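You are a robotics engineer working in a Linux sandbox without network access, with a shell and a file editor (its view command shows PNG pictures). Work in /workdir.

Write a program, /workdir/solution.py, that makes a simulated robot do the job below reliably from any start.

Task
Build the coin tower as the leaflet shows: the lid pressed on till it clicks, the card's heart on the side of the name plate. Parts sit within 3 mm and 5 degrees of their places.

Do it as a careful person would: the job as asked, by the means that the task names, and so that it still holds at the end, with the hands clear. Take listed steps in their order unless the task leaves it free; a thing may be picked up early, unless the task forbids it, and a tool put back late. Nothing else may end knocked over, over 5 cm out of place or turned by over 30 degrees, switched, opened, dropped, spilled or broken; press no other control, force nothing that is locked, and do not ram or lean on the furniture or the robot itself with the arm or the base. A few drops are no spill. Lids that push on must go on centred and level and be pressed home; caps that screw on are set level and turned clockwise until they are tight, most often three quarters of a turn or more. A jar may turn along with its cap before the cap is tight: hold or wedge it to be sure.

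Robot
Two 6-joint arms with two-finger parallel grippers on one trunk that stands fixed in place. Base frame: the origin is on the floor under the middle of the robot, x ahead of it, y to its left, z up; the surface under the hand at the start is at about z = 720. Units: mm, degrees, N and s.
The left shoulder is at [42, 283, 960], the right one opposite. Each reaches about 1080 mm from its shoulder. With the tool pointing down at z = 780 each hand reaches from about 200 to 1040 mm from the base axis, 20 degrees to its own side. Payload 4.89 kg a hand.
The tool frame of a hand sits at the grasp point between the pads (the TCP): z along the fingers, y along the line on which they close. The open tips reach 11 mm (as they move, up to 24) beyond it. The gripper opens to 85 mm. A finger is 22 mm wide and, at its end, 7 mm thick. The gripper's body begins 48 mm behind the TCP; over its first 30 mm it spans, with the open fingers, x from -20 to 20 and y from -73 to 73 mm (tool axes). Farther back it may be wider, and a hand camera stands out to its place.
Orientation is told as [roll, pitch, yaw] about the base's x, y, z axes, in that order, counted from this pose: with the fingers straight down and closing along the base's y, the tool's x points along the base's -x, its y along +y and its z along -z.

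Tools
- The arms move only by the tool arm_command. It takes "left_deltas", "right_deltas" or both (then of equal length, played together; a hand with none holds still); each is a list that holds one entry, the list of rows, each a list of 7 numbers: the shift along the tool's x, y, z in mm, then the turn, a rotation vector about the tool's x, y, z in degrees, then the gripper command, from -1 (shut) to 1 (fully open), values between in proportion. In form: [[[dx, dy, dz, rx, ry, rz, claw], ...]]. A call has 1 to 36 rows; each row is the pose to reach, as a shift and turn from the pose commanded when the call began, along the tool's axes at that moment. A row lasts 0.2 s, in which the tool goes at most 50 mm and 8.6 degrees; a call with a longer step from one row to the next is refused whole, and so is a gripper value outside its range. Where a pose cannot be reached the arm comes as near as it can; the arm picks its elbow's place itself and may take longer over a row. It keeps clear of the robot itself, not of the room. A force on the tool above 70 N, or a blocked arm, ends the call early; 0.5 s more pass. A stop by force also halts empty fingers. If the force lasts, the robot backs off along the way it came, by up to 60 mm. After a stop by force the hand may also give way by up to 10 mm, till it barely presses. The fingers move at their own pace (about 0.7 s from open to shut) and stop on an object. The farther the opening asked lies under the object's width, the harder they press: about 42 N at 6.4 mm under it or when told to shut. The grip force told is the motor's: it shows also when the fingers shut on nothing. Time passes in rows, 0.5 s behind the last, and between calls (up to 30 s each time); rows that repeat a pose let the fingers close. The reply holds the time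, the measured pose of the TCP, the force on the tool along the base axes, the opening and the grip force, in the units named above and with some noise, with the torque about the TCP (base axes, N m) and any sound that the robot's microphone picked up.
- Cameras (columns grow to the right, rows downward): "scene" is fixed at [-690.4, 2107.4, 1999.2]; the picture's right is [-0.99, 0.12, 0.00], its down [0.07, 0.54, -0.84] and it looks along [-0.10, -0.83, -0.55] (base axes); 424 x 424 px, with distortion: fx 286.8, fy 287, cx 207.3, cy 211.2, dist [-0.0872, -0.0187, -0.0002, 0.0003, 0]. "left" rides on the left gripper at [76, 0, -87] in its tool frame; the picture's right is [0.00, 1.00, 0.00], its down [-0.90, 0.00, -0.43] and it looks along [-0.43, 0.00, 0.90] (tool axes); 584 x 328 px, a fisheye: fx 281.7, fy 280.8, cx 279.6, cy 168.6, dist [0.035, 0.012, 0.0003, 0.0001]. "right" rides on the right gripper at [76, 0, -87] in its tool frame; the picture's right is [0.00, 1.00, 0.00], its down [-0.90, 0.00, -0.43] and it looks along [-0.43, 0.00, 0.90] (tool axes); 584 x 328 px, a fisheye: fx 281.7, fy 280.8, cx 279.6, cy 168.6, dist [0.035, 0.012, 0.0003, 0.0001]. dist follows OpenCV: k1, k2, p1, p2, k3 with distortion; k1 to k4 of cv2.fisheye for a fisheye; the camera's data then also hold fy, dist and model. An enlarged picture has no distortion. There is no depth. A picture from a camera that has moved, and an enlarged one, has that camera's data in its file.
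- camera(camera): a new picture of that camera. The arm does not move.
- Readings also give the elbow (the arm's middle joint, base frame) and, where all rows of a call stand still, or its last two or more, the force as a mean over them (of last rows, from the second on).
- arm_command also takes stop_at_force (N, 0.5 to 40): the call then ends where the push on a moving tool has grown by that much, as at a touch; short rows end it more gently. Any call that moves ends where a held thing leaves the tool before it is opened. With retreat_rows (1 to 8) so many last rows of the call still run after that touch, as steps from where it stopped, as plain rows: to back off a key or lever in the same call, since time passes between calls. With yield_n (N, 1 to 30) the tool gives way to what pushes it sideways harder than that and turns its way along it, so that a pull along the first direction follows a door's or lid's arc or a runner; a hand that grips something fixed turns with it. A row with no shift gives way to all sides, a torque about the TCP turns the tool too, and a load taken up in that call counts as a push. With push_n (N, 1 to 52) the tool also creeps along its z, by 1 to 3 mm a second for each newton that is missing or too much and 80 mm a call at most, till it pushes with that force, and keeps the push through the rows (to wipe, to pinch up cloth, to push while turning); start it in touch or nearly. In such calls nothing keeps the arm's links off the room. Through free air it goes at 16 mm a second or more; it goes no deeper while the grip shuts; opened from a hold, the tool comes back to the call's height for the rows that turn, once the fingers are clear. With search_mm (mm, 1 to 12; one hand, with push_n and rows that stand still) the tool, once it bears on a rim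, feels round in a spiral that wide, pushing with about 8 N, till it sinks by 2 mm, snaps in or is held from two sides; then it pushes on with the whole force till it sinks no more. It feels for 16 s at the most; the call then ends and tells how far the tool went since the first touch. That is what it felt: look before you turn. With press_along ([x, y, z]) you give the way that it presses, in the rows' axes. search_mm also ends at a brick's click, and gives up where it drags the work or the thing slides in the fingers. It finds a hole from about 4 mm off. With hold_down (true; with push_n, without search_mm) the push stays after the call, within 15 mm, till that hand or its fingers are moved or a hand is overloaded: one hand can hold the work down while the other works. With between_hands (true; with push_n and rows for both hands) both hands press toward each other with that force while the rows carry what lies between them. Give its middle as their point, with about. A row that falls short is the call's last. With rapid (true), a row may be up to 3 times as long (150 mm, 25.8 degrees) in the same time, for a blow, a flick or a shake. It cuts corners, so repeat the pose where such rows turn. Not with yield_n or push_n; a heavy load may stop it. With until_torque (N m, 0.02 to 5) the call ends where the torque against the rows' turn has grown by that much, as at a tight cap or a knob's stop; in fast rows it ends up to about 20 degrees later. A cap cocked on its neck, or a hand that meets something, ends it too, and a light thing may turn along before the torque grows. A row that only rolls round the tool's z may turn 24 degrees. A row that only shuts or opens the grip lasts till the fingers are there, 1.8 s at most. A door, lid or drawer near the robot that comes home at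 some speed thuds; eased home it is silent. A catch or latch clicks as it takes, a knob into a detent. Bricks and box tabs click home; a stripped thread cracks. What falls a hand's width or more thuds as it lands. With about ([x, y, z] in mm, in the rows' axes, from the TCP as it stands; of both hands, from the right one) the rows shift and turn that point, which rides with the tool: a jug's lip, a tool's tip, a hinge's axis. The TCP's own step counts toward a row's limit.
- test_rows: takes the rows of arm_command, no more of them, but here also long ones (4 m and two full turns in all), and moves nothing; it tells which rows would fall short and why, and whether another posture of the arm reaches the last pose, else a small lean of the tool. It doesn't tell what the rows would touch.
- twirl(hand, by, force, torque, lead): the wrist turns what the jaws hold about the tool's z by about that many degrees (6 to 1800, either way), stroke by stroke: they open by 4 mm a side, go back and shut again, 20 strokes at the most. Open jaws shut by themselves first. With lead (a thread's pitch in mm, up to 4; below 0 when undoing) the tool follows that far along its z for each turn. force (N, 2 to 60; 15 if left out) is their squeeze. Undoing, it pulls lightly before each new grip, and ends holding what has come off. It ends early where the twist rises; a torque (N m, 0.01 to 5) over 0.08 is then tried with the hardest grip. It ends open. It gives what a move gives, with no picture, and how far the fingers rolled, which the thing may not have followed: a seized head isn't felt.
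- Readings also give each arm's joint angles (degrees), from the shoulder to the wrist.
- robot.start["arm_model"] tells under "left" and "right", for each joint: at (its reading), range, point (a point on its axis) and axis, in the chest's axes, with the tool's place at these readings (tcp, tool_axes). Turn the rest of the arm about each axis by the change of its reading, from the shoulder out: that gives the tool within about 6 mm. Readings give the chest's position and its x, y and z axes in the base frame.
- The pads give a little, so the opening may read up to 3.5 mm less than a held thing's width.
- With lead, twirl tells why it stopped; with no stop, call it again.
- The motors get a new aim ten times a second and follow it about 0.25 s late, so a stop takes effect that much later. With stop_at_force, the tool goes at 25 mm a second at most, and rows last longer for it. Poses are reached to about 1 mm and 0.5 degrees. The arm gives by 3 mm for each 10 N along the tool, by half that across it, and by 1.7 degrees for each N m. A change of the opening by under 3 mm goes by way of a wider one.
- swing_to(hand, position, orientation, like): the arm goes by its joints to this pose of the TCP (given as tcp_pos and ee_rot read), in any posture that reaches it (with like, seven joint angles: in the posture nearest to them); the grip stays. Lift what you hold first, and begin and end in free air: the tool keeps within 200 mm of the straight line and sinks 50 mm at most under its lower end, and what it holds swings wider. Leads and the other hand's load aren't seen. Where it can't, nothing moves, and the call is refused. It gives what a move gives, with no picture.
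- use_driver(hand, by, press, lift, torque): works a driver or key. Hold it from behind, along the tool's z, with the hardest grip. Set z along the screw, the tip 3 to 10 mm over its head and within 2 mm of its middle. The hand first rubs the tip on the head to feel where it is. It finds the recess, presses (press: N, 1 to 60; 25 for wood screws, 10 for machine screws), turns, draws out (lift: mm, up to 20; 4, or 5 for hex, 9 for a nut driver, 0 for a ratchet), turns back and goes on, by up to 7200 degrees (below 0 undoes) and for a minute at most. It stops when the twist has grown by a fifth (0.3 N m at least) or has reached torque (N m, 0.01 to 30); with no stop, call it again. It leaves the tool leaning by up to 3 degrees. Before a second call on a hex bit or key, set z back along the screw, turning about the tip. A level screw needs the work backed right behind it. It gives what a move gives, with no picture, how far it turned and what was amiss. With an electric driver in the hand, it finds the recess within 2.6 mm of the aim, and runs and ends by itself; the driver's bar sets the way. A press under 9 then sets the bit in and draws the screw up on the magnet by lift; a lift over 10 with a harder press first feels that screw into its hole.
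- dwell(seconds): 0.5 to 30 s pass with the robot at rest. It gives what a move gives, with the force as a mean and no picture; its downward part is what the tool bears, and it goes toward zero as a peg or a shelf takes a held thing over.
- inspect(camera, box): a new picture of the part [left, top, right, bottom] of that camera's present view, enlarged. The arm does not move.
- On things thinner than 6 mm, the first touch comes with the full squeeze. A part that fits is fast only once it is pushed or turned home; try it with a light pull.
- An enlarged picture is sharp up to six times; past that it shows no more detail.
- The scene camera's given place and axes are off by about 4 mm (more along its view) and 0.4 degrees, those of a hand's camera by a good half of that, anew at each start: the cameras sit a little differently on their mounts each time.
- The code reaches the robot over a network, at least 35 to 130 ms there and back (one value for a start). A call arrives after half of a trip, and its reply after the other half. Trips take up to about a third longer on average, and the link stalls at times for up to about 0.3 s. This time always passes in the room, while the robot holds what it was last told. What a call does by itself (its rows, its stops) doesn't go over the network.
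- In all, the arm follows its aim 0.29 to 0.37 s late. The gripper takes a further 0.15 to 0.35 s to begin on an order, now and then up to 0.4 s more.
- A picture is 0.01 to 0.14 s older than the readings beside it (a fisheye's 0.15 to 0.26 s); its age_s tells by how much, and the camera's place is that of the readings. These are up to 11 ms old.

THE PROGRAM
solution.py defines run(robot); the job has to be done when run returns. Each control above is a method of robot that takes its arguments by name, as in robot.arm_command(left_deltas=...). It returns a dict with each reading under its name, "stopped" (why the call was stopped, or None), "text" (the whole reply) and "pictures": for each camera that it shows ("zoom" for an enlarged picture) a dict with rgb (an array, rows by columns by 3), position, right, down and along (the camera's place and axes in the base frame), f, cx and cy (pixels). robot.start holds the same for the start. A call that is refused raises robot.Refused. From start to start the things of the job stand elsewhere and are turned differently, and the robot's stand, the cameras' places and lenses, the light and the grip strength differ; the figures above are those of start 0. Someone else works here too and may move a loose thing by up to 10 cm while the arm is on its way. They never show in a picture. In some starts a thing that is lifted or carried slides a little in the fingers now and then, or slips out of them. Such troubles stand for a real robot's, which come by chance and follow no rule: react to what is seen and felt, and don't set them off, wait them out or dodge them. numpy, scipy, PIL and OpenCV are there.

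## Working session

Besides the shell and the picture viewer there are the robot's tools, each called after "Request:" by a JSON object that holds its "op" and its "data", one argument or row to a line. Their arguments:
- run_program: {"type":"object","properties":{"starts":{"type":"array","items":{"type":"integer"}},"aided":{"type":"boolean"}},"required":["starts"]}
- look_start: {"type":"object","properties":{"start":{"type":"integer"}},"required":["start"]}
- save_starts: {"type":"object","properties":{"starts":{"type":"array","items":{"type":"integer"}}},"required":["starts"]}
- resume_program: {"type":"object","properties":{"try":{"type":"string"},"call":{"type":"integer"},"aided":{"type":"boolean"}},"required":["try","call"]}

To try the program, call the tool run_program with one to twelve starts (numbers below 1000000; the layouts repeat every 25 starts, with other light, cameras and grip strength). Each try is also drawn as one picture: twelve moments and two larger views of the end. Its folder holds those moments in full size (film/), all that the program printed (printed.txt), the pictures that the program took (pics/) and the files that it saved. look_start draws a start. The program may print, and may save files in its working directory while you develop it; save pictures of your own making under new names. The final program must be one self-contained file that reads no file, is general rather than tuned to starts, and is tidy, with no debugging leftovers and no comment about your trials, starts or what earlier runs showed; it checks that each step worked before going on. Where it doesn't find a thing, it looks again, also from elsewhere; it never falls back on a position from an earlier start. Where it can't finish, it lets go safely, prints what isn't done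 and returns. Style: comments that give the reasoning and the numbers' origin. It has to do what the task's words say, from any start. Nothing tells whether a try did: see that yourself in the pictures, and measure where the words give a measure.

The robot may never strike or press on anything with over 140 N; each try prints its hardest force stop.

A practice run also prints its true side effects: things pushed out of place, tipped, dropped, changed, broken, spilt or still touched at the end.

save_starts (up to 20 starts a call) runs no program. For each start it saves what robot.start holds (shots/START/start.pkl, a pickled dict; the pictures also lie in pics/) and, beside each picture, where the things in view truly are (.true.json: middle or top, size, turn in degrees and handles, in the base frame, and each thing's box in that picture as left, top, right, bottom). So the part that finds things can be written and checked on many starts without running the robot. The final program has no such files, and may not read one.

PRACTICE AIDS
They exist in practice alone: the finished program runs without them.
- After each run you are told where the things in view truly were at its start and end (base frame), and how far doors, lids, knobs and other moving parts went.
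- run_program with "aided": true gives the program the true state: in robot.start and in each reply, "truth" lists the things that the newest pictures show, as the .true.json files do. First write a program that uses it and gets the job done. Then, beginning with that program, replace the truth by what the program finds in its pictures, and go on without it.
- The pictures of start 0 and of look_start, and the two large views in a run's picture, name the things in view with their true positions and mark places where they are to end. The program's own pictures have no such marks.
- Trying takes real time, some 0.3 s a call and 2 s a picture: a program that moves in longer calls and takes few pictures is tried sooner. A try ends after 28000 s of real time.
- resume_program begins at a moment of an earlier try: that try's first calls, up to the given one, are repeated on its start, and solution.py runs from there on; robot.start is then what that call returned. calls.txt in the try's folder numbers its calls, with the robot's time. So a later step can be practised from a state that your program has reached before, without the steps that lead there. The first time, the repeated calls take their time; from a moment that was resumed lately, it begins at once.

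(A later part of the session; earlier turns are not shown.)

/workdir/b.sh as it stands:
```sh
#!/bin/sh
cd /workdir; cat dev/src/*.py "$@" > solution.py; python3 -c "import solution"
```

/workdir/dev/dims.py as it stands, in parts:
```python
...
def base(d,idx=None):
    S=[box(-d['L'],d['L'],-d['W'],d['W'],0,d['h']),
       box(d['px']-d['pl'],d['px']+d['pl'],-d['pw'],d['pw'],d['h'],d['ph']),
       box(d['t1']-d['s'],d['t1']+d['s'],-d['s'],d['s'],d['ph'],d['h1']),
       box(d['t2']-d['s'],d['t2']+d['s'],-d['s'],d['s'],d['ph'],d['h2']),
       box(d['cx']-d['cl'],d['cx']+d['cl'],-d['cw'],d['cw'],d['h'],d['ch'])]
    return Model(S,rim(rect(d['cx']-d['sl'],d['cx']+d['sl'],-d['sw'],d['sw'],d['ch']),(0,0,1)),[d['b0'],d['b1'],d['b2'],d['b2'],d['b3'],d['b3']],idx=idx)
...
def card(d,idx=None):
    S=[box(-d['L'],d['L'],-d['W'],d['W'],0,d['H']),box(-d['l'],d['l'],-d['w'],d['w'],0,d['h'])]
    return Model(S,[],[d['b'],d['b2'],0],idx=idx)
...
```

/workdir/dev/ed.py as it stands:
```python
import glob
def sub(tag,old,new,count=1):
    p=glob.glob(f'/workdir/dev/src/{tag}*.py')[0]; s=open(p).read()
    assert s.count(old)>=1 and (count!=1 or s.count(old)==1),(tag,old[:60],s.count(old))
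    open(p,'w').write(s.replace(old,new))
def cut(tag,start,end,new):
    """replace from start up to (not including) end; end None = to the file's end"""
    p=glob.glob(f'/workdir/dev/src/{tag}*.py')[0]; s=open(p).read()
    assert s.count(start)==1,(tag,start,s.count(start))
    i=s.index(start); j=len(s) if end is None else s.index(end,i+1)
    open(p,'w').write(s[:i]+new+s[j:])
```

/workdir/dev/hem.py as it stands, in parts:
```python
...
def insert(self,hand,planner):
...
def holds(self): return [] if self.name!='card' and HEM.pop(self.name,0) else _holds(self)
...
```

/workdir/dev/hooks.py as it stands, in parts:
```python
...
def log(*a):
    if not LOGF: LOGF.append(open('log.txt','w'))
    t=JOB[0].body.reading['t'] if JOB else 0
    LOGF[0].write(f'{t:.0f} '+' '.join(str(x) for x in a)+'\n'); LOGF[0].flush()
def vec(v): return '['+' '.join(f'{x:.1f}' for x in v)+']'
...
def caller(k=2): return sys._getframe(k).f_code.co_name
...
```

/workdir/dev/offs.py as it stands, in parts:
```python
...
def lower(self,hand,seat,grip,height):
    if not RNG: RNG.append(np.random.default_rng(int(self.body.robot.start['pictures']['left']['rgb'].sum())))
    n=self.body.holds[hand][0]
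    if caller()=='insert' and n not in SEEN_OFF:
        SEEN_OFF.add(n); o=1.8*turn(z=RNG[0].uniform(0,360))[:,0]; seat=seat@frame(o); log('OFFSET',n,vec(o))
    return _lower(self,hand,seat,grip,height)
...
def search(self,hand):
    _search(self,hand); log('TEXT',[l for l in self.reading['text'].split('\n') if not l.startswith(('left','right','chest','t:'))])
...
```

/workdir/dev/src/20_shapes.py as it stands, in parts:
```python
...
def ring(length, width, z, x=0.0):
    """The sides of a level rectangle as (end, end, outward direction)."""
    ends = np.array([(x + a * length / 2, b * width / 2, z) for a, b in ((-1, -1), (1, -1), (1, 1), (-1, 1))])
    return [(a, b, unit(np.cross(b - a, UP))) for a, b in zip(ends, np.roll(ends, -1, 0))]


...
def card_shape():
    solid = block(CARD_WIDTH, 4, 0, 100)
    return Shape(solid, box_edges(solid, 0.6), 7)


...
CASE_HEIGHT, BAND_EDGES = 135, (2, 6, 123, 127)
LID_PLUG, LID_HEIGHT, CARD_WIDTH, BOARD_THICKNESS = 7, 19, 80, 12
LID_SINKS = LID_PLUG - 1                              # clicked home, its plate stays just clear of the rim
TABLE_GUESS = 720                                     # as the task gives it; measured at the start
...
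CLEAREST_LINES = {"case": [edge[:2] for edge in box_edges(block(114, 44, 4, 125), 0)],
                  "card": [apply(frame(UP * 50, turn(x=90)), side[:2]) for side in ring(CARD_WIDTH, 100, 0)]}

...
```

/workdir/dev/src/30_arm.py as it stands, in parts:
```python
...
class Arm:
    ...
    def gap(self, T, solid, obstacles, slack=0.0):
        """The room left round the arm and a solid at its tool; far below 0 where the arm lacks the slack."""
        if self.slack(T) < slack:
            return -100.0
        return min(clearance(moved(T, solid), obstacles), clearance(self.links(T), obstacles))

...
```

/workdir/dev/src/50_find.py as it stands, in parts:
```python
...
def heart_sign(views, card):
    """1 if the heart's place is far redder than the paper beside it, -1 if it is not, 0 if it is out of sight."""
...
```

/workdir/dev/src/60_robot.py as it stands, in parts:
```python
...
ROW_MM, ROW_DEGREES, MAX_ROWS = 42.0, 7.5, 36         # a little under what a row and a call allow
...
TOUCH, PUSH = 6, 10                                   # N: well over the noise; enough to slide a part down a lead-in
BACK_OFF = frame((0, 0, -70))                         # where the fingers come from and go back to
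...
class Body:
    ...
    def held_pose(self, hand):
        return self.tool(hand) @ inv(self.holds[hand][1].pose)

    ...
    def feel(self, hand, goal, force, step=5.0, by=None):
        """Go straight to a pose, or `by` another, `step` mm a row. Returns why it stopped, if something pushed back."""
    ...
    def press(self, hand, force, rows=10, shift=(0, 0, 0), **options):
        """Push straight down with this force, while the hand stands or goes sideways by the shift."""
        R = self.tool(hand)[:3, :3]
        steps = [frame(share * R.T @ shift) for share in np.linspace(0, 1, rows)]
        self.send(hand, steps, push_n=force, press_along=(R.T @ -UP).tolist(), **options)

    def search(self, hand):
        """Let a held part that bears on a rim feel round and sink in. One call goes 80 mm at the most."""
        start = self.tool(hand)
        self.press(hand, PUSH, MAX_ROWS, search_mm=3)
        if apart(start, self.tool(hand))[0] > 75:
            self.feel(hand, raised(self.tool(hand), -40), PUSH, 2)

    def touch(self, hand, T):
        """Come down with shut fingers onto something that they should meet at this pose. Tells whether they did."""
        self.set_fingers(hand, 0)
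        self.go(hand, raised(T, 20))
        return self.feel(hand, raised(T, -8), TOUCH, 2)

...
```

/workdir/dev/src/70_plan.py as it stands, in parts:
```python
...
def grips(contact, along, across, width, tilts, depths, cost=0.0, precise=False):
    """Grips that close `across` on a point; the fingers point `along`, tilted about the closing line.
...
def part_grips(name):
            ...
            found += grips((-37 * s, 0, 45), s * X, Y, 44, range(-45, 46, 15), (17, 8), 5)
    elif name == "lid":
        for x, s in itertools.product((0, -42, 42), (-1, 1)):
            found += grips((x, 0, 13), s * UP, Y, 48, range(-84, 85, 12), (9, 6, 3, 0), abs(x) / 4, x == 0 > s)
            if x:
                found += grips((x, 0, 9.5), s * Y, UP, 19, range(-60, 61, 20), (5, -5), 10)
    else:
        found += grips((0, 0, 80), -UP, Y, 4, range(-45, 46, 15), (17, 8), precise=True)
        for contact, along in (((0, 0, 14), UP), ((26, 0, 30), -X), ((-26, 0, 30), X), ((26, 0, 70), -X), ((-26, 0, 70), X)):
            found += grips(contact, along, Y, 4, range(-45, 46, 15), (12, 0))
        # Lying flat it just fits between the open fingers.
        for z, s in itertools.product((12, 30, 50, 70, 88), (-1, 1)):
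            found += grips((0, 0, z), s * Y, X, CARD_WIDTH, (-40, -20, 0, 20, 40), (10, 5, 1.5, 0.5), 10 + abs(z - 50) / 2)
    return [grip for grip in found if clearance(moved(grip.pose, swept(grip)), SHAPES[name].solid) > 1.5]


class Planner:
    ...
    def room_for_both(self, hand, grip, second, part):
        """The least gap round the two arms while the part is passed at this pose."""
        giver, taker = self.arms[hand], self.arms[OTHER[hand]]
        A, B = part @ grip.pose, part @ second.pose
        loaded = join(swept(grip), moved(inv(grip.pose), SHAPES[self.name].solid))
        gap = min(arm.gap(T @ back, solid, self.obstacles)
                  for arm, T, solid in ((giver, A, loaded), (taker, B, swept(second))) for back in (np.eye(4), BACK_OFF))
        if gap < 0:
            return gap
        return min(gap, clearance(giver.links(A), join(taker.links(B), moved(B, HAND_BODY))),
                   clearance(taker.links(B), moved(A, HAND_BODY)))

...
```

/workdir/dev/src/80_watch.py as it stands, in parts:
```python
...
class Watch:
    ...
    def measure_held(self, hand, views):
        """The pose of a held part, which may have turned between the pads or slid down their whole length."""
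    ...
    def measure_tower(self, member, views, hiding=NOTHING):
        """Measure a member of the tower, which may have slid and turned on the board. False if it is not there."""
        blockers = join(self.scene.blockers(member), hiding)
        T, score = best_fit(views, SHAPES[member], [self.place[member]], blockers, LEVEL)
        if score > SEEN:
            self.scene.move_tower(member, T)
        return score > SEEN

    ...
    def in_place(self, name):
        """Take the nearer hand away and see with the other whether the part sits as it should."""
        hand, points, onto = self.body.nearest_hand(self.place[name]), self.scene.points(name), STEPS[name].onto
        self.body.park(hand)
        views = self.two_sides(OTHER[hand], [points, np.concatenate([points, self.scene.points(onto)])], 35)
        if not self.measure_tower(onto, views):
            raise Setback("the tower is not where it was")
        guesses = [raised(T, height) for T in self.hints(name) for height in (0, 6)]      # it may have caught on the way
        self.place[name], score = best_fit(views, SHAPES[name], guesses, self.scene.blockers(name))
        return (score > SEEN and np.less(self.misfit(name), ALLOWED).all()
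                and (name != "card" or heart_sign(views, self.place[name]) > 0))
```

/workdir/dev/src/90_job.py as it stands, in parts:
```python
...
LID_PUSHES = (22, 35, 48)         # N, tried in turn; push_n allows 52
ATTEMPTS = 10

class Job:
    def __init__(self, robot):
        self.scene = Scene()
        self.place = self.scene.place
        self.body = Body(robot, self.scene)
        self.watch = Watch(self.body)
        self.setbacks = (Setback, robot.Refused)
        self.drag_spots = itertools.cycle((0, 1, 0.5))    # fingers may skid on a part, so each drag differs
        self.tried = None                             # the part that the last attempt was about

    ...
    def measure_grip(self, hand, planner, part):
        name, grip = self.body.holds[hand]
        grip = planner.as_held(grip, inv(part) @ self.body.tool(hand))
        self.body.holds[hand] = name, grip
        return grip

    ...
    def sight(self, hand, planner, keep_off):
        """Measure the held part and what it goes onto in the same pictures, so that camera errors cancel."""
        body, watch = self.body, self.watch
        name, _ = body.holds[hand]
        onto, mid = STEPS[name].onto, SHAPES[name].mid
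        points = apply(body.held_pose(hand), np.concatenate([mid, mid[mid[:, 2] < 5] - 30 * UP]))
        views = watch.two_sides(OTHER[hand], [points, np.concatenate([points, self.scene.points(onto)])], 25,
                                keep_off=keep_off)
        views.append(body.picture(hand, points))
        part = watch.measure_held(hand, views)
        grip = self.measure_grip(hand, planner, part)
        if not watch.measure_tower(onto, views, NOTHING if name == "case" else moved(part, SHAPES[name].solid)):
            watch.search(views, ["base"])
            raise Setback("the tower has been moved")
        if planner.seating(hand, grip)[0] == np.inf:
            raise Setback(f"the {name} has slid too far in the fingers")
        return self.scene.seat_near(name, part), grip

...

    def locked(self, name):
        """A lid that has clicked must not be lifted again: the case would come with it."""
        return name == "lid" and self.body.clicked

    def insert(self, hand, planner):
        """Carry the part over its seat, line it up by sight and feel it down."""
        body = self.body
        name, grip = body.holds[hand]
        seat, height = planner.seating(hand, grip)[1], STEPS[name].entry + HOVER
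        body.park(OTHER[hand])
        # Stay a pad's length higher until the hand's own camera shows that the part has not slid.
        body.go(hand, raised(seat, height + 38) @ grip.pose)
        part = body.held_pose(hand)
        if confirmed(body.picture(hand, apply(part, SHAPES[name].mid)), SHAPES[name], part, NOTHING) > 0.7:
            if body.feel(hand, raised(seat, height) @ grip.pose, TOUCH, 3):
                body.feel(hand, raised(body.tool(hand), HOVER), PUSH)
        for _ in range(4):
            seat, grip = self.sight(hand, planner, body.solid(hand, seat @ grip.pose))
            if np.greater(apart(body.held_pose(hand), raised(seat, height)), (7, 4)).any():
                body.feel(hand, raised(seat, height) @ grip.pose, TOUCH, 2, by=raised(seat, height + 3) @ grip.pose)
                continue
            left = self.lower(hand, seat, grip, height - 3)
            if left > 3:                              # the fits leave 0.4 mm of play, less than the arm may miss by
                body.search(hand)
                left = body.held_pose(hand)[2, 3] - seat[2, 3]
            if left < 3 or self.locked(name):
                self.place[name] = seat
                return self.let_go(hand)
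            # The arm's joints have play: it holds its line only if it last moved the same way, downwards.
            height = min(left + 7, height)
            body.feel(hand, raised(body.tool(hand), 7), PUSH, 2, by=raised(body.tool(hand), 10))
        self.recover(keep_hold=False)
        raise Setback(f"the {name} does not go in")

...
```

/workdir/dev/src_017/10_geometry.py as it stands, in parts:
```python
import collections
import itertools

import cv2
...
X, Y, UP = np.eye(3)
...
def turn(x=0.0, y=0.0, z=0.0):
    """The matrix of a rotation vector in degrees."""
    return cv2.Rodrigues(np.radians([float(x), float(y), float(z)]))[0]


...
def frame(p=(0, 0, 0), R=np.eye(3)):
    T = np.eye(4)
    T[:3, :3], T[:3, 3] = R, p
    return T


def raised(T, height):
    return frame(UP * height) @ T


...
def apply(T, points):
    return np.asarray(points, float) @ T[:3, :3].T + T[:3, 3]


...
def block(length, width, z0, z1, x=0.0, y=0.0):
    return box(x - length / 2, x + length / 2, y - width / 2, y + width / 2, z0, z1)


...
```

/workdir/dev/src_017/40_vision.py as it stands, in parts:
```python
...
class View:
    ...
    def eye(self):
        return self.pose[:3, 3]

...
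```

```bash
cd /workdir; cat dev/src/40_* dev/src/50_*
```

```text
# --------------------------------------------------------------------------
# Measuring poses: the edges of a model are drawn to the edges in pictures.
# --------------------------------------------------------------------------

class Camera:
    """What is known of a hand's camera: its lens, its true seat on the mount and its colour cast."""

    def __init__(self, lens):
        self.lens, self.seat, self.gains = lens, np.eye(4), np.ones(3, np.float32)


class View:
    """An enlarged (pinhole) picture, with the robot's solid at that moment as it may hide things."""

    def __init__(self, picture, camera, eye, robot_solid):
        self.camera, self.robot_solid = camera, robot_solid
        self.rgb = cv2.GaussianBlur(picture["rgb"].astype(np.float32), (0, 0), 0.7)
        self.f, self.middle = picture["f"], np.array([picture["cx"], picture["cy"]])
        self.size = np.array(self.rgb.shape[1::-1])
        axes = Rotation.from_matrix(np.column_stack([picture[k] for k in ("right", "down", "along")]))
        # The eye is taken from the tool's reading, so that what is seen is in the frame the hand moves in.
        self.told = frame(eye, axes.as_matrix())

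    @property
    def pose(self):
        return self.told @ self.camera.seat

    @property
    def eye(self):
        return self.pose[:3, 3]

    def project(self, points):
        local = (points - self.eye) @ self.pose[:3, :3]
        return self.f * local[..., :2] / np.maximum(local[..., 2:], 1) + self.middle

    def rays(self, pixels):
        flat = (np.atleast_2d(pixels) - self.middle) / self.f
        return unit(np.column_stack([flat, np.ones(len(flat))]) @ self.pose[:3, :3].T)

    def shows(self, points, margin=4):
        pixels = self.project(points)
        return ((pixels > margin) & (pixels < self.size - 1 - margin)).all(-1)

    def sample(self, image, points):
        """The image's values where the points appear."""
        column, row = np.clip(np.round(self.project(points)), 0, self.size - 1).astype(int).T
        return image[row.T, column.T]


def edge_marks(view, shape, T, reach, blockers):
    """Search `reach` mm to both sides of each visible edge piece for steps in colour.

    Returns the pieces' places, the directions in which the picture measures them, the
    offsets (mm) and strengths of the four strongest steps, and whether they are outline.
    """
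    points, seen, outline = shape.seen_from(apply(inv(T), view.eye))
    points = apply(T, points)
    seen &= view.shows(points)
    seen[seen] = ~hidden(join(blockers, view.robot_solid), points[seen], view.eye)
    if not seen.any():
        return np.zeros((0, 3)), np.zeros((0, 3)), np.zeros((0, 4)), np.zeros((0, 4)), np.zeros(0, bool)
    points = points[seen]
    pixel = view.project(points)
    half = view.project(points + shape.half[seen] @ T[:3, :3].T) - pixel
    normal = unit(half[:, ::-1] * [-1, 1])
    depth = (points - view.eye) @ view.pose[:3, 2]
    direction = np.column_stack([normal * view.f, -dot(normal, pixel - view.middle)]) @ view.pose[:3, :3].T
    scale = norm(direction, axis=1) / depth           # pixels per mm
    width = np.ceil(reach * np.median(scale)) + 3
    across, along = np.arange(-width, width + 1), np.linspace(-0.85, 0.85, 7)
    grid = pixel[:, None, None] + half[:, None, None] * along[:, None, None] + normal[:, None, None] * across[:, None]
    profile = cv2.remap(view.rgb, grid.reshape(-1, len(across), 2).astype(np.float32), None, cv2.INTER_LINEAR,
                        borderMode=cv2.BORDER_REPLICATE).reshape(len(points), len(along), -1, 3).mean(1)
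    slope = norm(profile[:, 2:] - profile[:, :-2], axis=2) / 2
    before, here, after = slope[:, :-2], slope[:, 1:-1], slope[:, 2:]
    peaks = np.where((here > before) & (here >= after), here, 0)
    place = across[2:-2] + np.clip(0.5 * (before - after) / np.minimum(before - 2 * here + after, -1e-6), -1, 1)
    best = np.argsort(-peaks, 1)[:, :4]
    offsets = np.take_along_axis(place, best, 1) / scale[:, None]
    return points, unit(direction), offsets, np.take_along_axis(peaks, best, 1), outline[seen]


def solve_marks(slopes, marks, tolerance, stiffness, pull=0.0):
    """The parameter step that best brings the pieces onto nearby steps, and each piece's match (0 to 1)."""
    _, _, offsets, strength, outline = marks
    clear = strength ** 2 / (strength ** 2 + 3.0 ** 2)    # grain alone makes steps of up to 2 levels a pixel
    step = np.zeros(slopes.shape[1])
    for _ in range(6):
        match = clear * np.exp(-0.5 * ((offsets - (slopes @ step)[:, None]) / tolerance) ** 2)
        votes = match * np.sqrt(strength)
        target = dot(votes, offsets) / np.maximum(votes.sum(1), 1e-12)
        weight = match.max(1) * np.where(outline, 1, 0.4)  # highlights blur edges between two lit faces
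        step = np.linalg.solve(slopes.T @ (slopes * weight[:, None]) + np.diag(stiffness),
                               slopes.T @ (weight * target) + stiffness * pull)
    return step, match.max(1)


def rigid_slopes(marks, pivot):
    """How far each piece moves across itself with a shift and a turn (radians) about the pivot."""
    points, direction = marks[:2]
    return np.hstack([direction, np.cross(points - pivot, direction)])


def stack(marks):
    return [np.concatenate(column) for column in zip(*marks)]


COARSE, FINE = (3, 2, 1.2, 0.8), (1.2, 0.7, 0.5, 0.4)     # shrinking tolerances of a fit, mm
LOOSE = np.array([0.02] * 3 + [20.0] * 3)                 # damping of a fit's shift and turn
LEVEL = np.array([0.02] * 3 + [1e9, 1e9, 20.0])           # the same for a thing that cannot tilt
RESTING = np.array([0.02, 0.02, 1e6, 1e9, 1e9, 20.0])     # ... and one that cannot rise either
NOTHING = join()


def fit(views, shape, T, tolerances, blockers=NOTHING, stiffness=LOOSE):
    """Refine a pose. Returns it with a score: the share of the visible edges that the pictures confirm."""
    pixel = np.mean([norm(view.eye - T[:3, 3]) / view.f for view in views])
    for tolerance in np.maximum(tolerances, 0.6 * pixel):
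        marks = stack([edge_marks(view, shape, T, 2.5 * tolerance, blockers) for view in views])
        if len(marks[0]) < 12:
            return T, 0.0
        pivot = marks[0].mean(0)
        step, match = solve_marks(rigid_slopes(marks, pivot), marks, tolerance, stiffness)
        T = nudge(step, pivot) @ T
    return T, match.sum() / max(len(match), 0.8 * len(shape.mid))     # a few edges alone prove little


def confirmed(view, shape, T, blockers):
    """The share of the visible edges that one picture shows within about a millimetre of the pose."""
    marks = edge_marks(view, shape, T, 2.5, blockers)
    if len(marks[0]) < 12:
        return 1.0                                    # too little is in sight to speak against it
    return solve_marks(rigid_slopes(marks, T[:3, 3]), marks, 0.8, 100 * LOOSE)[1].mean()


def calibrate(cameras, views, base):
    """Fit the base's pose and the seats of the two cameras to pictures of the base from several sides."""
    errors = np.zeros((2, 6))
    # A seat is off by some 2.5 mm and 0.25 degrees, an edge piece by some 0.5 mm.
    prior = 0.5 ** 2 / np.array([2.5] * 3 + [np.radians(0.25)] * 3) ** 2
    for tolerance in (5, 4, 3, 2, 1.3, 0.9, 0.6, 0.45, 0.4):
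        marks, slopes = [], []
        for view in views:
            marks.append(edge_marks(view, SHAPES["base"], base, 2.5 * tolerance, NOTHING))
            of_seat = -rigid_slopes(marks[-1], view.eye).reshape(-1, 3) @ view.pose[:3, :3]
            rows = np.zeros((len(marks[-1][0]), 3, 6))
            rows[:, cameras.index(view.camera)] = of_seat.reshape(-1, 6)
            rows[:, 2] = rigid_slopes(marks[-1], base[:3, 3])
            slopes.append(rows.reshape(-1, 18))
        step, match = solve_marks(np.concatenate(slopes), stack(marks), tolerance,
                                  np.concatenate([prior, prior, LEVEL]), np.append(-errors, np.zeros(6)))
        errors += step[:12].reshape(2, 6)
        base = nudge(step[12:], base[:3, 3]) @ base
        for camera, error in zip(cameras, errors):
            camera.seat = nudge(error, np.zeros(3))
    # The board round the base is neutral grey, which gives the colour casts.
    ring = apply(base, [(x, y, 0) for x in range(-200, 201, 10) for y in range(70, 190, 10)])
    for camera in cameras:
        grey = np.concatenate([v.sample(v.rgb, ring[v.shows(ring)]) for v in views if v.camera is camera]) + 1
        camera.gains = np.median(grey[:, 1:2] / grey, axis=0)
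    return base, match.mean()


# --------------------------------------------------------------------------
# Finding things: rough guesses from colours and outlines, for `fit` to judge.
# --------------------------------------------------------------------------

# Hues (degrees) once the colour cast is taken out; the wooden table lies between 28 and 38. The third
# figure is the least chroma, as a share of the picture's brightness: warm colours bleed into shadows.
COLOURS = {"red": (-15, 11, 0.25), "lid": (10, 27, 0.4), "yellow": (39, 62, 0.25),
           "blue": (205, 240, 0.08), "base": (105, 180, 0.06)}
REACH_LOW, REACH_HIGH = (300, -600), (1020, 600)      # the part of the table that the hands reach


def colour_mask(view, name):
    hue, saturation, value = cv2.split(cv2.cvtColor(view.rgb * view.camera.gains, cv2.COLOR_RGB2HSV))
    low, high, chroma = COLOURS[name]
    mask = ((hue - low) % 360 < high - low) & (saturation > 0.15) & (saturation * value > chroma * np.median(value))
    return cv2.morphologyEx(mask.astype(np.uint8), cv2.MORPH_OPEN, np.ones((3, 3)))


def nearest_point(eyes, rays):
    """The point nearest to the rays, and by how much the worst of them misses it."""
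    across = np.eye(3) - rays[:, :, None] * rays[:, None]
    point = np.linalg.solve(across.sum(0) + 1e-9 * np.eye(3), (across @ eyes[:, :, None]).sum(0)[:, 0])
    return point, norm(np.cross(point - eyes, rays), axis=1).max()


def patch_groups(views, name, low, high):
    """Points between two corners where sights to colour patches meet, each with its (view, outline) pairs."""
    patches = []
    for view in views:
        outlines = cv2.findContours(colour_mask(view, name), cv2.RETR_EXTERNAL, cv2.CHAIN_APPROX_NONE)[0]
        patches += [(view, line[:, 0]) for line in sorted(outlines, key=cv2.contourArea)[-8:]
                    if cv2.contourArea(line) > (view.f / 80) ** 2]
    eyes = np.array([view.eye for view, _ in patches])
    rays = np.array([view.rays(line.mean(0))[0] for view, line in patches])
    groups = {}
    for pair in map(list, itertools.combinations(range(len(patches)), 2)):
        point, miss = nearest_point(eyes[pair], rays[pair])
        if miss < 15 and (point > low - 15).all() and (point < high).all():
            near = norm(np.cross(point - eyes, rays), axis=1) < 0.8 * SHAPES[name].radius
            groups[tuple(pair)] = groups[tuple(np.flatnonzero(near))] = point
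    return [(point, [patches[k] for k in group]) for group, point in groups.items()]


def outline_guesses(patches, shape):
    """Poses, with their misfit, at which the shape touches the planes of sight that wrap the patches."""
    ways = np.array([turn(z=a)[:2, 0] for a in range(0, 360, 15)])
    normals, eyes = [], []
    for view in dict(patches):
        line = np.concatenate([line for owner, line in patches if owner is view])
        tips = line[np.argmax(line @ ways.T, 0)]
        planes = unit(np.cross(view.rays(tips + 20 * ways[:, ::-1] * [-1, 1]), view.rays(tips)))
        planes = planes[((tips > 1) & (tips < view.size - 2)).all(1)]     # the picture's border is no outline
        normals += list(planes)
        eyes += [view.eye] * len(planes)
    if len(normals) < 30:
        return []
    normals, eyes = np.array(normals), np.array(eyes)
    turns = Rotation.random(250, random_state=0).as_matrix()
    centres = np.tile(np.linalg.lstsq(normals, dot(normals, eyes), rcond=None)[0], (len(turns), 1))
    for tolerance in np.geomspace(15, 1.5, 14):
        arms = (shape.hull - shape.centre) @ turns.transpose(0, 2, 1)
        arms = np.take_along_axis(arms, np.argmax(arms @ normals.T, 1)[..., None], 1)   # the touching corners
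        excess = dot(centres[:, None] + arms - eyes, normals)
        weight = 1 / (1 + (excess / tolerance) ** 2)      # where something hides the thing, the outline is off
        slopes = np.concatenate([np.broadcast_to(normals, arms.shape), np.cross(arms, normals)], 2)
        weighted = (slopes * weight[..., None]).transpose(0, 2, 1)
        step = np.linalg.solve(weighted @ slopes + np.diag(LOOSE), -weighted @ excess[..., None])[..., 0]
        centres, turns = centres + step[:, :3], Rotation.from_rotvec(step[:, 3:]).as_matrix() @ turns
    return [(1 - w.mean(), frame(c - R @ shape.centre, R)) for w, c, R in zip(weight, centres, turns)]


def edge_field(view, pixel, others):
    """The edges in a picture, whose pixels are so many mm wide, that the other things do not explain.

    They are smeared over 2 mm, and their directions are kept as doubled angles in complex numbers.
    """
    unexplained = np.ones(view.rgb.shape[:2], np.float32)
    for name, T in others.items():
        shape = SHAPES[name]
        seen = shape.seen_from(apply(inv(T), view.eye))[1]
        ends = apply(T, np.stack([shape.mid - shape.half, shape.mid + shape.half], 1)[seen])
        cv2.polylines(unexplained, list(np.int32(view.project(ends).round())), False, 0, int(7 / pixel) + 1)
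        if name == "leaflet":
            cv2.fillConvexPoly(unexplained, cv2.convexHull(np.int32(view.project(apply(T, shape.mid)))), 0)
    image = cv2.GaussianBlur(view.rgb, (0, 0), 0.5 / pixel)
    doubled = ((cv2.Sobel(image, -1, 0, 1) - 1j * cv2.Sobel(image, -1, 1, 0)) ** 2).sum(2) / (8 * pixel) ** 2
    field = unexplained * doubled / (np.abs(doubled) + 8 ** 2)        # the wood's grain has up to 4 levels a mm
    return cv2.GaussianBlur(np.dstack([field.real, field.imag]), (0, 0), 2 / pixel) @ (1, 1j)


def edge_support(views, fields, lines):
    """How well the pictures bear out edges along these lines, each given by its two ends."""
    points = lines[..., :1, :] + np.linspace(0.1, 0.9, 5)[:, None] * np.diff(lines, axis=-2)
    support = 0
    for view, field in zip(views, fields):
        run = unit(np.diff(view.project(lines), axis=-2)) @ (1, -1j)
        support = support + (view.shows(points) * view.sample(field, points) * run ** 2).real.mean(-1)
    return support


def segment_sights(view, field, pixel):
    """For both ends of a picture's clearest line segments, two planes (normal, offset) that they lie in.

    One is the segment's plane of sight. The other, across it, counts less: a segment may break off early.
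    """
    lines = cv2.createLineSegmentDetector(scale=min(pixel, 0.9)).detect(np.uint8(view.rgb[..., 1:].mean(2)))[0]
    ends = np.zeros((0, 2, 2)) if lines is None else lines.reshape(-1, 2, 2)
    rays = view.rays(ends[norm(ends[:, 0] - ends[:, 1], axis=1) * pixel > 20].reshape(-1, 2)).reshape(-1, 2, 3)
    rays = rays[np.argsort(-edge_support([view], [field], view.eye + 100 * rays))[:80]]
    plane = unit(np.cross(rays, rays[:, ::-1]))
    normals = np.stack([plane, 0.15 * np.cross(plane, rays)], 2)
    return np.concatenate([normals, normals @ view.eye[:, None]], 3)


def straight_edges(sights):
    """The ends in space of the segments that may show the same edge in two pictures."""
    edges = []
    for (first, second), way in itertools.product(itertools.combinations(sights, 2), (1, -1)):
        planes = np.concatenate(np.broadcast_arrays(first[:, None], second[:, ::way]), 3).reshape(-1, 2, 4, 4)
        normals, offsets = planes[..., :3], planes[..., 3:]
        ends = np.linalg.solve(normals.swapaxes(2, 3) @ normals + 1e-12 * np.eye(3), normals.swapaxes(2, 3) @ offsets)
        misses = norm(normals @ ends - offsets, axis=(2, 3))
        edges.append(ends[(misses.min(1) < 0.75) & (misses.max(1) < 3.75), ..., 0])
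    return np.concatenate(edges)


def line_guesses(views, lines, low, high, others):
    """Poses, with their misfit, that lay a line of a thing on an edge in space and swing the rest onto more."""
    pixels = [norm(view.eye - (low + high) / 2) / view.f for view in views]
    fields = [edge_field(view, pixel, others) for view, pixel in zip(views, pixels)]
    edges = straight_edges(map(segment_sights, views, fields, pixels))
    lengths = norm(edges[:, 1] - edges[:, 0], axis=1)
    edges = edges[(lengths > 35) & (lengths < 140) & ((edges > low - 4) & (edges < high)).all((1, 2))]
    middle = lines.mean((0, 1))
    lines = lines - middle
    kinds = {round(norm(end - start)): (start, end) for start, end in lines}

    def best(centres, turns):
        placed = centres[:, None, None] + lines @ turns.as_matrix()[:, None].swapaxes(2, 3)
        # By the logarithm, a little support for every line beats much support for a few.
        misfit = -np.log(edge_support(views, fields, placed).clip(0) + 0.1).mean(1)
        misfit[placed[..., 2].min((1, 2)) < low[2] - 4] = np.inf
        return misfit.min(), centres[np.argmin(misfit)], turns[np.argmin(misfit)]

    found = []
    for edge in edges[np.argsort(-edge_support(views, fields, edges))[:200]]:
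        for (a, b), (length, (start, end)) in itertools.product((edge, edge[::-1]), kinds.items()):
            if 0.6 < norm(b - a) / length < 1.12:
                swings = Rotation.from_rotvec(np.outer(np.arange(0, 360, 4), unit(b - a)), degrees=True)
                turns = swings * Rotation.align_vectors(b - a, end - start)[0]
                found.append(best(a - turns.apply(start), turns))
    rng = np.random.default_rng(0)
    for size, kept in ((6, 200), (4, 200), (4, 120), (3, 120), (2, 80), (1, 80)):     # ever finer shakes, mm and degrees
        shakes = np.vstack([np.zeros(6), rng.normal(0, size, (100, 6)) * (rng.random((100, 6)) < 0.6)])
        found = [best(centre + shakes[:, :3], Rotation.from_rotvec(shakes[:, 3:], degrees=True) * R)
                 for _, centre, R in cheapest_first(found)[:kept]]
    return [(misfit, frame(centre, R.as_matrix()) @ frame(-middle)) for misfit, centre, R in found]


def distinct(guesses, shape, ground=None):
    """The best of the (misfit, pose) guesses that do not look alike, nor float over the ground or sink into it."""
    kept, hulls = [], np.zeros((0, *shape.hull.shape))
    for _, T in cheapest_first(guesses)[:2500]:
        hull = apply(T, shape.hull)
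        if len(kept) < 24 and (norm(hulls[:, None] - hull[:, None], axis=3).min(2).max(1) > 3).all():
            hulls = np.append(hulls, [hull], 0)
            if ground is None or abs(clearance(moved(T, shape.solid), ground)) < 12:
                kept.append(T)
    return kept


def best_fit(views, shape, guesses, blockers=NOTHING, stiffness=LOOSE, flips=()):
    """Fit each guess, then shake the best, as a fit can catch on an edge next to the right one."""
    def best_of(poses):
        return max((fit(views, shape, T, COARSE, blockers, stiffness) for T in poses), key=lambda found: found[1])[0]

    if not guesses:
        return None, 0.0
    T = best_of(guesses)
    shakes = np.random.default_rng(0).normal(0, [2.5] * 3 + [0.05] * 3, (6, 6)) * (stiffness < 1e3)
    T = best_of([T] + [nudge(shake, apply(T, shape.centre)) @ T @ flip
                       for shake in shakes for flip in (np.eye(4), *flips)])
    return fit(views, shape, T, FINE, blockers, stiffness)


def resting(shape, R, x, y, z):
    """The pose of a shape turned by R, its middle over (x, y) and its lowest corner at height z."""
    middle = R @ shape.centre
    return frame((x - middle[0], y - middle[1], z - (shape.hull @ R[2]).min()), R)


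def collar_sign(views, case):
    """The case's bands look the same upside down; at the top, tinted wall goes on past the band."""
    wall = np.concatenate([np.linspace(a, b, int(norm(b - a)))[4:-4] for a, b, _ in ring(111, 41, 0)])
    within, beyond = (apply(case, wall + UP * (CASE_HEIGHT + dz)) for dz in (-4, 5))
    steps = []
    for view in views:
        tint = np.log((view.rgb[..., 1:].sum(2) + 9) / (view.rgb[..., 0] + 9))
        steps += list((view.sample(tint, within) - view.sample(tint, beyond))[view.shows(beyond)])
    return np.clip(steps, -0.1, 0.1).sum()


def heart_sign(views, card):
    """1 if the heart's place is far redder than the paper beside it, -1 if it is not, 0 if it is out of sight."""
    heart, paper = (apply(card, list(itertools.product(xs, [-2], range(28, 43, 3)))) for xs in ((-6, 0, 6), (-30, 30)))

    def redness(view, points):
        red, green, _ = view.sample(view.rgb, points).T + 1
        return np.median(red / green)

    return max((1 if redness(view, heart) > 1.4 * redness(view, paper) else -1 for view in views
                if angle(view.eye - heart[0], -card[:3, 1]) < 80 and view.shows(heart).all()), default=0)


def right_way_round(views, name, T, ground=None):
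    """Choose among the poses that the edges cannot tell apart.

    The case's tint shows only against plain ground, so it is not judged in the air. Where it stands on one
    end, the wrong pose lies 6 mm over or in the ground, and that outweighs the tint.
    """
    if name == "case" and ground is not None:
        flip = frame(UP * (BAND_EDGES[0] + BAND_EDGES[-1]), turn(x=180))
        return max(T, T @ flip, key=lambda case: collar_sign(views, case)
                   - 10 * abs(clearance(moved(case, SHAPES[name].solid), ground)))
    if name == "card":
        return max(T, *(T @ flip for flip in SHAPES[name].flips), key=lambda card: heart_sign(views, card))
    return T


def find(views, name, low, high, hints, scene):
    """Search the space between two corners for a part, however it may lie. Returns its pose and the score."""
    shape = SHAPES[name]
    if name in COLOURS:
        guesses = [guess for _, patches in patch_groups(views, name, low, high)
                   for guess in outline_guesses(patches, shape)]
    else:
        others = {other: T for other, T in scene.place.items() if other != name}
        guesses = line_guesses(views, np.array(CLEAREST_LINES[name], float), low, high, others)
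    guesses = [*hints, *distinct(guesses, shape, scene.solid(name))]
    T, score = best_fit(views, shape, guesses, scene.blockers(name), flips=shape.flips)
    return (right_way_round(views, name, T, scene.solid(name)) if score else None), score


def base_guesses(views, table):
    """The base on the board, either way round: where the green outlines, laid flat on its top, form its rectangle."""
    cell, z = 2.0, table + BOARD_THICKNESS            # mm to a pixel of a picture laid flat
    size = tuple(int(n) for n in np.subtract(REACH_HIGH, REACH_LOW) / cell)
    plane = np.array([[cell, 0, REACH_LOW[0]], [0, cell, REACH_LOW[1]], [0, 0, z + SLAB_TOP], [0, 0, 1]])
    field = 0
    for view in views:
        lens = np.array([[view.f, 0, view.middle[0]], [0, view.f, view.middle[1]], [0, 0, 1]])
        flat = cv2.warpPerspective(np.float32(colour_mask(view, "base")), lens @ inv(view.pose)[:3] @ plane, size,
                                   flags=cv2.INTER_LINEAR | cv2.WARP_INVERSE_MAP)
        doubled = (cv2.Sobel(flat, -1, 1, 0) + 1j * cv2.Sobel(flat, -1, 0, 1)) ** 2
        field = field + doubled / (np.abs(doubled) + 0.04)
    steps = np.arange(-134, 135, cell)
    guesses = []
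    for yaw in range(0, 180, 5):
        back = np.exp(-1j * np.radians(yaw))
        local = (steps + 1j * steps[:, None]) * back
        u, v = np.abs(local.real) - SLAB_SIZE[0] / 2, np.abs(local.imag) - SLAB_SIZE[1] / 2
        ends, sides = np.exp(-u ** 2 / 6) * (v < 0), np.exp(-v ** 2 / 6) * (u < 0)
        across = np.float32((field * back ** 2).real)
        match = cv2.filter2D(across, -1, ends).clip(0) * cv2.filter2D(-across, -1, sides).clip(0)
        _, best, _, spot = cv2.minMaxLoc(match)
        guesses.append((-best, frame((*(cell * np.array(spot) + REACH_LOW), z), turn(z=yaw))))
    return [cheapest_first(guesses)[0][1] @ frame(R=turn(z=yaw)) for yaw in (0, 180)]


def find_leaflet(views, board):
    """The leaflet stands behind the board and faces it; its printed orange lid gives it away."""
    x, y, z = board[:3, 3]
    groups = patch_groups(views, "lid", np.array([x + 100, y - 450, z + 20]), np.array([x + 400, y + 450, z + 60]))
    guesses = [(abs(point[2] - z + BOARD_THICKNESS - PRINTED_LID[2, 3]),
                frame(point, board[:3, :3] @ turn(z=yaw)) @ frame(-PRINTED_LID[:3, 3]))
               for point, _ in groups for yaw in range(-9, 10, 3)]
    return best_fit(views, SHAPES["leaflet"], distinct(guesses, SHAPES["leaflet"]), stiffness=LEVEL)
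```

```bash
cd /workdir; cp -r dev/src dev/src_021; cat > /tmp/e1.py <<'EOF'
import sys; sys.path.insert(0,'/workdir/dev')
from ed import *
cut('60','    def search(self, hand):','    def touch(self, hand, T):','')
sub('60','return self.feel(hand, raised(T, -8), TOUCH, 2)','return self.feel(hand, raised(T, -20), TOUCH, 2)')
sub('90','itertools.cycle((0, 1, 0.5))','itertools.cycle((0.5, 1, 0))')
sub('90','ATTEMPTS = 10','ATTEMPTS = 14')
sub('90','''                body.search(hand)
                left = body.held_pose(hand)[2, 3] - seat[2, 3]
''','''                left = self.feel_in(hand, seat, grip, left)
''')
sub('90','''    def locked(self, name):''','''    def feel_in(self, hand, seat, grip, height):
        """Let a part that bears on a rim at this height feel round and sink in. Returns how high it still is."""
        body = self.body
        body.press(hand, PUSH, MAX_ROWS, search_mm=3)
        left = body.held_pose(hand)[2, 3] - seat[2, 3]
        if left > height - 2 or self.locked(body.holds[hand][0]):
            return left
        # Feeling round drags the loose base along; lining the part up again brings it back.
        return self.lower(hand, seat, grip, left + 3)

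    def locked(self, name):''')
sub('90','''        part = watch.measure_held(hand, views)
        grip = self.measure_grip(hand, planner, part)
        if not watch.measure_tower(''','''        part = watch.measure_held(hand, views)
        if name == "card" and heart_sign(views, part) < 0:
            part = part @ CARD_ON_ITS_HEAD            # it lay face down, and now the fingers cover the heart
        grip = self.measure_grip(hand, planner, part)
        if not watch.measure_tower(''')
sub('90','''f"the {name} has slid too far in the fingers"''','''f"the {name} cannot be fitted as it sits in the fingers"''')
sub('20','''    solid = block(CARD_WIDTH, 4, 0, 100)''','''    solid = block(CARD_WIDTH, 4, 0, CARD_HEIGHT)''')
sub('20','''LID_PLUG, LID_HEIGHT, CARD_WIDTH, BOARD_THICKNESS = 7, 19, 80, 12
''','''CARD_WIDTH, CARD_HEIGHT, BOARD_THICKNESS = 80, 100, 12
CARD_ON_ITS_HEAD = frame(UP * CARD_HEIGHT, turn(y=180))
LID_PLUG, LID_HEIGHT = 7, 19
''')
sub('20','''[apply(frame(UP * 50, turn(x=90)), side[:2]) for side in ring(CARD_WIDTH, 100, 0)]}''','''[apply(frame(UP * CARD_HEIGHT / 2, turn(x=90)), side[:2])
                           for side in ring(CARD_WIDTH, CARD_HEIGHT, 0)]}''')
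EOF
python3 /tmp/e1.py; ./b.sh dev/hooks.py; awk 'length>120{print FILENAME": "FNR": "length}' dev/src/*.py; cat dev/offs.py; cat dev/hem.py; cat dev/drops.py; ls runs | tail -15; grep -B3 -A8 "search" runs/021_start113/log.txt | cut -c1-260 | grep -v "find\|fit" | head -40
```

```text
dev/src/50_find.py: 153: 121
dev/src/70_plan.py: 64: 125
dev/src/70_plan.py: 68: 123
dev/src/70_plan.py: 118: 121
dev/src/80_watch.py: 136: 121

RNG=[]; SEEN_OFF=set()
_lower=Job.lower
def lower(self,hand,seat,grip,height):
    if not RNG: RNG.append(np.random.default_rng(int(self.body.robot.start['pictures']['left']['rgb'].sum())))
    n=self.body.holds[hand][0]
    if caller()=='insert' and n not in SEEN_OFF:
        SEEN_OFF.add(n); o=1.8*turn(z=RNG[0].uniform(0,360))[:,0]; seat=seat@frame(o); log('OFFSET',n,vec(o))
    return _lower(self,hand,seat,grip,height)
Job.lower=lower
_search=Body.search
def search(self,hand):
    _search(self,hand); log('TEXT',[l for l in self.reading['text'].split('\n') if not l.startswith(('left','right','chest','t:'))])
Body.search=search

# practice only: set parts down gently in awkward places, and misjudge the case once
HEM=dict(card=1); WRONG=[]; RNG=[]
_insert=Job.insert
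def insert(self,hand,planner):
    body=self.body; name,grip=body.holds[hand]
    if not RNG: RNG.append(np.random.default_rng(int(body.robot.start['pictures']['left']['rgb'].sum())))
    if name=='card' and HEM.pop(name,0):
        sh=SHAPES[name]; base=self.place['base']
        for k in range(300):
            rng=RNG[0]; s=rng.choice([-1,1]); yaw=rng.choice([90,-90]); tilt=rng.choice([-1,1])*rng.uniform(55,75)
            T=base@resting(sh,turn(z=yaw)@turn(x=tilt),rng.uniform(0,90),s*(45+40+rng.uniform(2,7)),2)
            if clearance(moved(T,sh.solid),planner.obstacles)>0 and body.route(hand,raised(T,30)@grip.pose,6) and planner.cost(hand,grip,T)<np.inf:
                body.go(hand,raised(T,30)@grip.pose); body.feel(hand,T@grip.pose,TOUCH); self.let_go(hand); raise Setback('hem')
    return _insert(self,hand,planner)
Job.insert=insert
_holds=Planner.holds
def holds(self): return [] if self.name!='card' and HEM.pop(self.name,0) else _holds(self)
Planner.holds=holds
_locate=Watch.locate
def locate(self,name):
    V=_locate(self,name)
    if name=='case' and WRONG and abs(self.place[name][2,2])<.5: WRONG.pop(); self.place[name]=self.place[name]@frame(UP*129,turn(x=180)); log('WRONG')
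    return V
Watch.locate=locate
DROPS=dict(red=1,yellow=1,blue=1,case=2,lid=2,card=2); RNG=[]
_follow=Body.follow
def follow(self,hand,goals,pace=1.0):
    if not RNG: RNG.append(np.random.default_rng(int(self.robot.start['pictures']['left']['rgb'].sum())))
    if hand in self.holds and DROPS[self.holds[hand][0]]>0 and caller(3)=='insert':
        name=self.holds[hand][0]; DROPS[name]-=1; here=self.tool(hand)
        poses=[P for A,B in zip([here]+goals,goals) for P in self.arms[hand].between(A,B,pace*ROW_MM,pace*ROW_DEGREES)]
        k=int(RNG[0].uniform(.25,1)*len(poses))+1
        for i in range(0,k,30): b=poses[i:min(k,i+30)]; self.send(hand,[inv(here)@P for P in b]); here=b[-1]
        log('DROP',name,show(self.held_pose(hand))); self.holds.clear(); self.set_fingers(hand,85); self.set_fingers(hand,0)
        raise Setback('drop')
    _follow(self,hand,goals,pace)
Body.follow=follow
def build(self):
    if self.persist(self.watch.set_up):
        for name in STEPS:
            self.body.clicked=False
            if STEPS[name].onto in self.scene.tower and (name!='blue' or 'red' in self.scene.tower) and self.persist(self.install,name): self.scene.tower.append(name)
    self.persist(self.finish)
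    return [n for n in STEPS if n not in self.scene.tower]
Job.build=build
ATTEMPTS=7
020_start109
020_start112
020_start113
020_start115
021_start112
021_start114
021_start116
021_start117
021_start118
021_start119
021_start120
021_start121
021_start122
021_start123
021_start124grep: runs/021_start113/log.txt: No such file or directory
```

```bash
cd /workdir; cat > /tmp/e2.py <<'EOF'
import sys; sys.path.insert(0,'/workdir/dev')
from ed import *
sub('10','''import collections
import itertools
''','''"""Builds the coin tower in the leaflet's order: red, yellow and blue ramp, case, lid, card.

Every thing is a model made of boxes. Its pose is measured by fitting the model's edges to enlarged
pictures from the hand cameras, which are first calibrated on the base. A part is picked up however it
lies, and passed to the other hand if that grip cannot fit it. Over its seat it is measured again,
together with the tower, then felt down, let go and checked by sight. The lid is pressed until its
click is heard. After any setback the robot looks again and takes the step up from what it sees.

Units are mm, degrees and N; places are in the robot's base frame unless said otherwise.
"""

import collections
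import itertools
''')
sub('50','''    for size, kept in ((6, 200), (4, 200), (4, 120), (3, 120), (2, 80), (1, 80)):     # ever finer shakes, mm and degrees
''','''    # Ever finer shakes (mm and degrees) of ever fewer poses.
    for size, kept in ((6, 200), (4, 200), (4, 120), (3, 120), (2, 80), (1, 80)):
''')
sub('70','''        for contact, along in (((0, 0, 14), UP), ((26, 0, 30), -X), ((-26, 0, 30), X), ((26, 0, 70), -X), ((-26, 0, 70), X)):
''','''        for contact, along in [((0, 0, 14), UP)] + [((26 * s, 0, z), -s * X) for z in (30, 70) for s in (1, -1)]:
''')
sub('70','''            found += grips((0, 0, z), s * Y, X, CARD_WIDTH, (-40, -20, 0, 20, 40), (10, 5, 1.5, 0.5), 10 + abs(z - 50) / 2)
''','''            found += grips((0, 0, z), s * Y, X, CARD_WIDTH, range(-40, 41, 20), (10, 5, 1.5, 0.5), 10 + abs(z - 50) / 2)
''')
sub('80','''for height in (0, 6)]      # it may have caught on the way''','''for height in (0, 6)]     # it may have caught on the way''')
EOF
python3 /tmp/e2.py; awk 'length>120{print FILENAME": "FNR": "length}' dev/src/*.py
cat > dev/offs.py <<'EOF'

RNG=[]; SEEN_OFF=set()
_lower=Job.lower
def lower(self,hand,seat,grip,height):
    if not RNG: RNG.append(np.random.default_rng(int(self.body.robot.start['pictures']['left']['rgb'].sum())))
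    n=self.body.holds[hand][0]
    if caller()=='insert' and n not in SEEN_OFF:
        SEEN_OFF.add(n); o=1.8*turn(z=RNG[0].uniform(0,360))[:,0]; seat=seat@frame(o); log('OFFSET',n,vec(o))
    return _lower(self,hand,seat,grip,height)
Job.lower=lower
EOF
./b.sh dev/hooks.py dev/offs.py; python3 -m pyflakes --version; python3 -m pycodestyle --version; timeout 550 python3 dev/mock.py 2>&1 | tail -15
```

```text
dev/src/70_plan.py: 118: 121
0 None 0 t528 pics 102 cpu 13
1 None 0 t589 pics 106 cpu 15
2 None 0 t532 pics 102 cpu 13
3 None 0 t533 pics 102 cpu 14
4 None 0 t641 pics 110 cpu 16
7 None 0 t580 pics 106 cpu 14
8 None 0 t604 pics 106 cpu 17
9 None 0 t616 pics 110 cpu 17
14 None 0 t617 pics 106 cpu 14
15 None 0 t628 pics 110 cpu 17
17 None 0 t584 pics 106 cpu 15
18 None 0 t656 pics 110 cpu 16
python3.13: No module named pyflakes
python3.13: No module named pycodestyle
```

```bash
cd /workdir; cat > /tmp/e3.py <<'EOF'
import sys; sys.path.insert(0,'/workdir/dev')
from ed import *
sub('70','''        gap = min(arm.gap(T @ back, solid, self.obstacles)
                  for arm, T, solid in ((giver, A, loaded), (taker, B, swept(second))) for back in (np.eye(4), BACK_OFF))
''','''        gap = min(arm.gap(T @ back, solid, self.obstacles) for back in (np.eye(4), BACK_OFF)
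                  for arm, T, solid in ((giver, A, loaded), (taker, B, swept(second))))
''')
EOF
python3 /tmp/e3.py; awk 'length>120{print FILENAME": "FNR": "length}' dev/src/*.py; ./b.sh dev/hooks.py dev/offs.py
```

```text
(no output)
```

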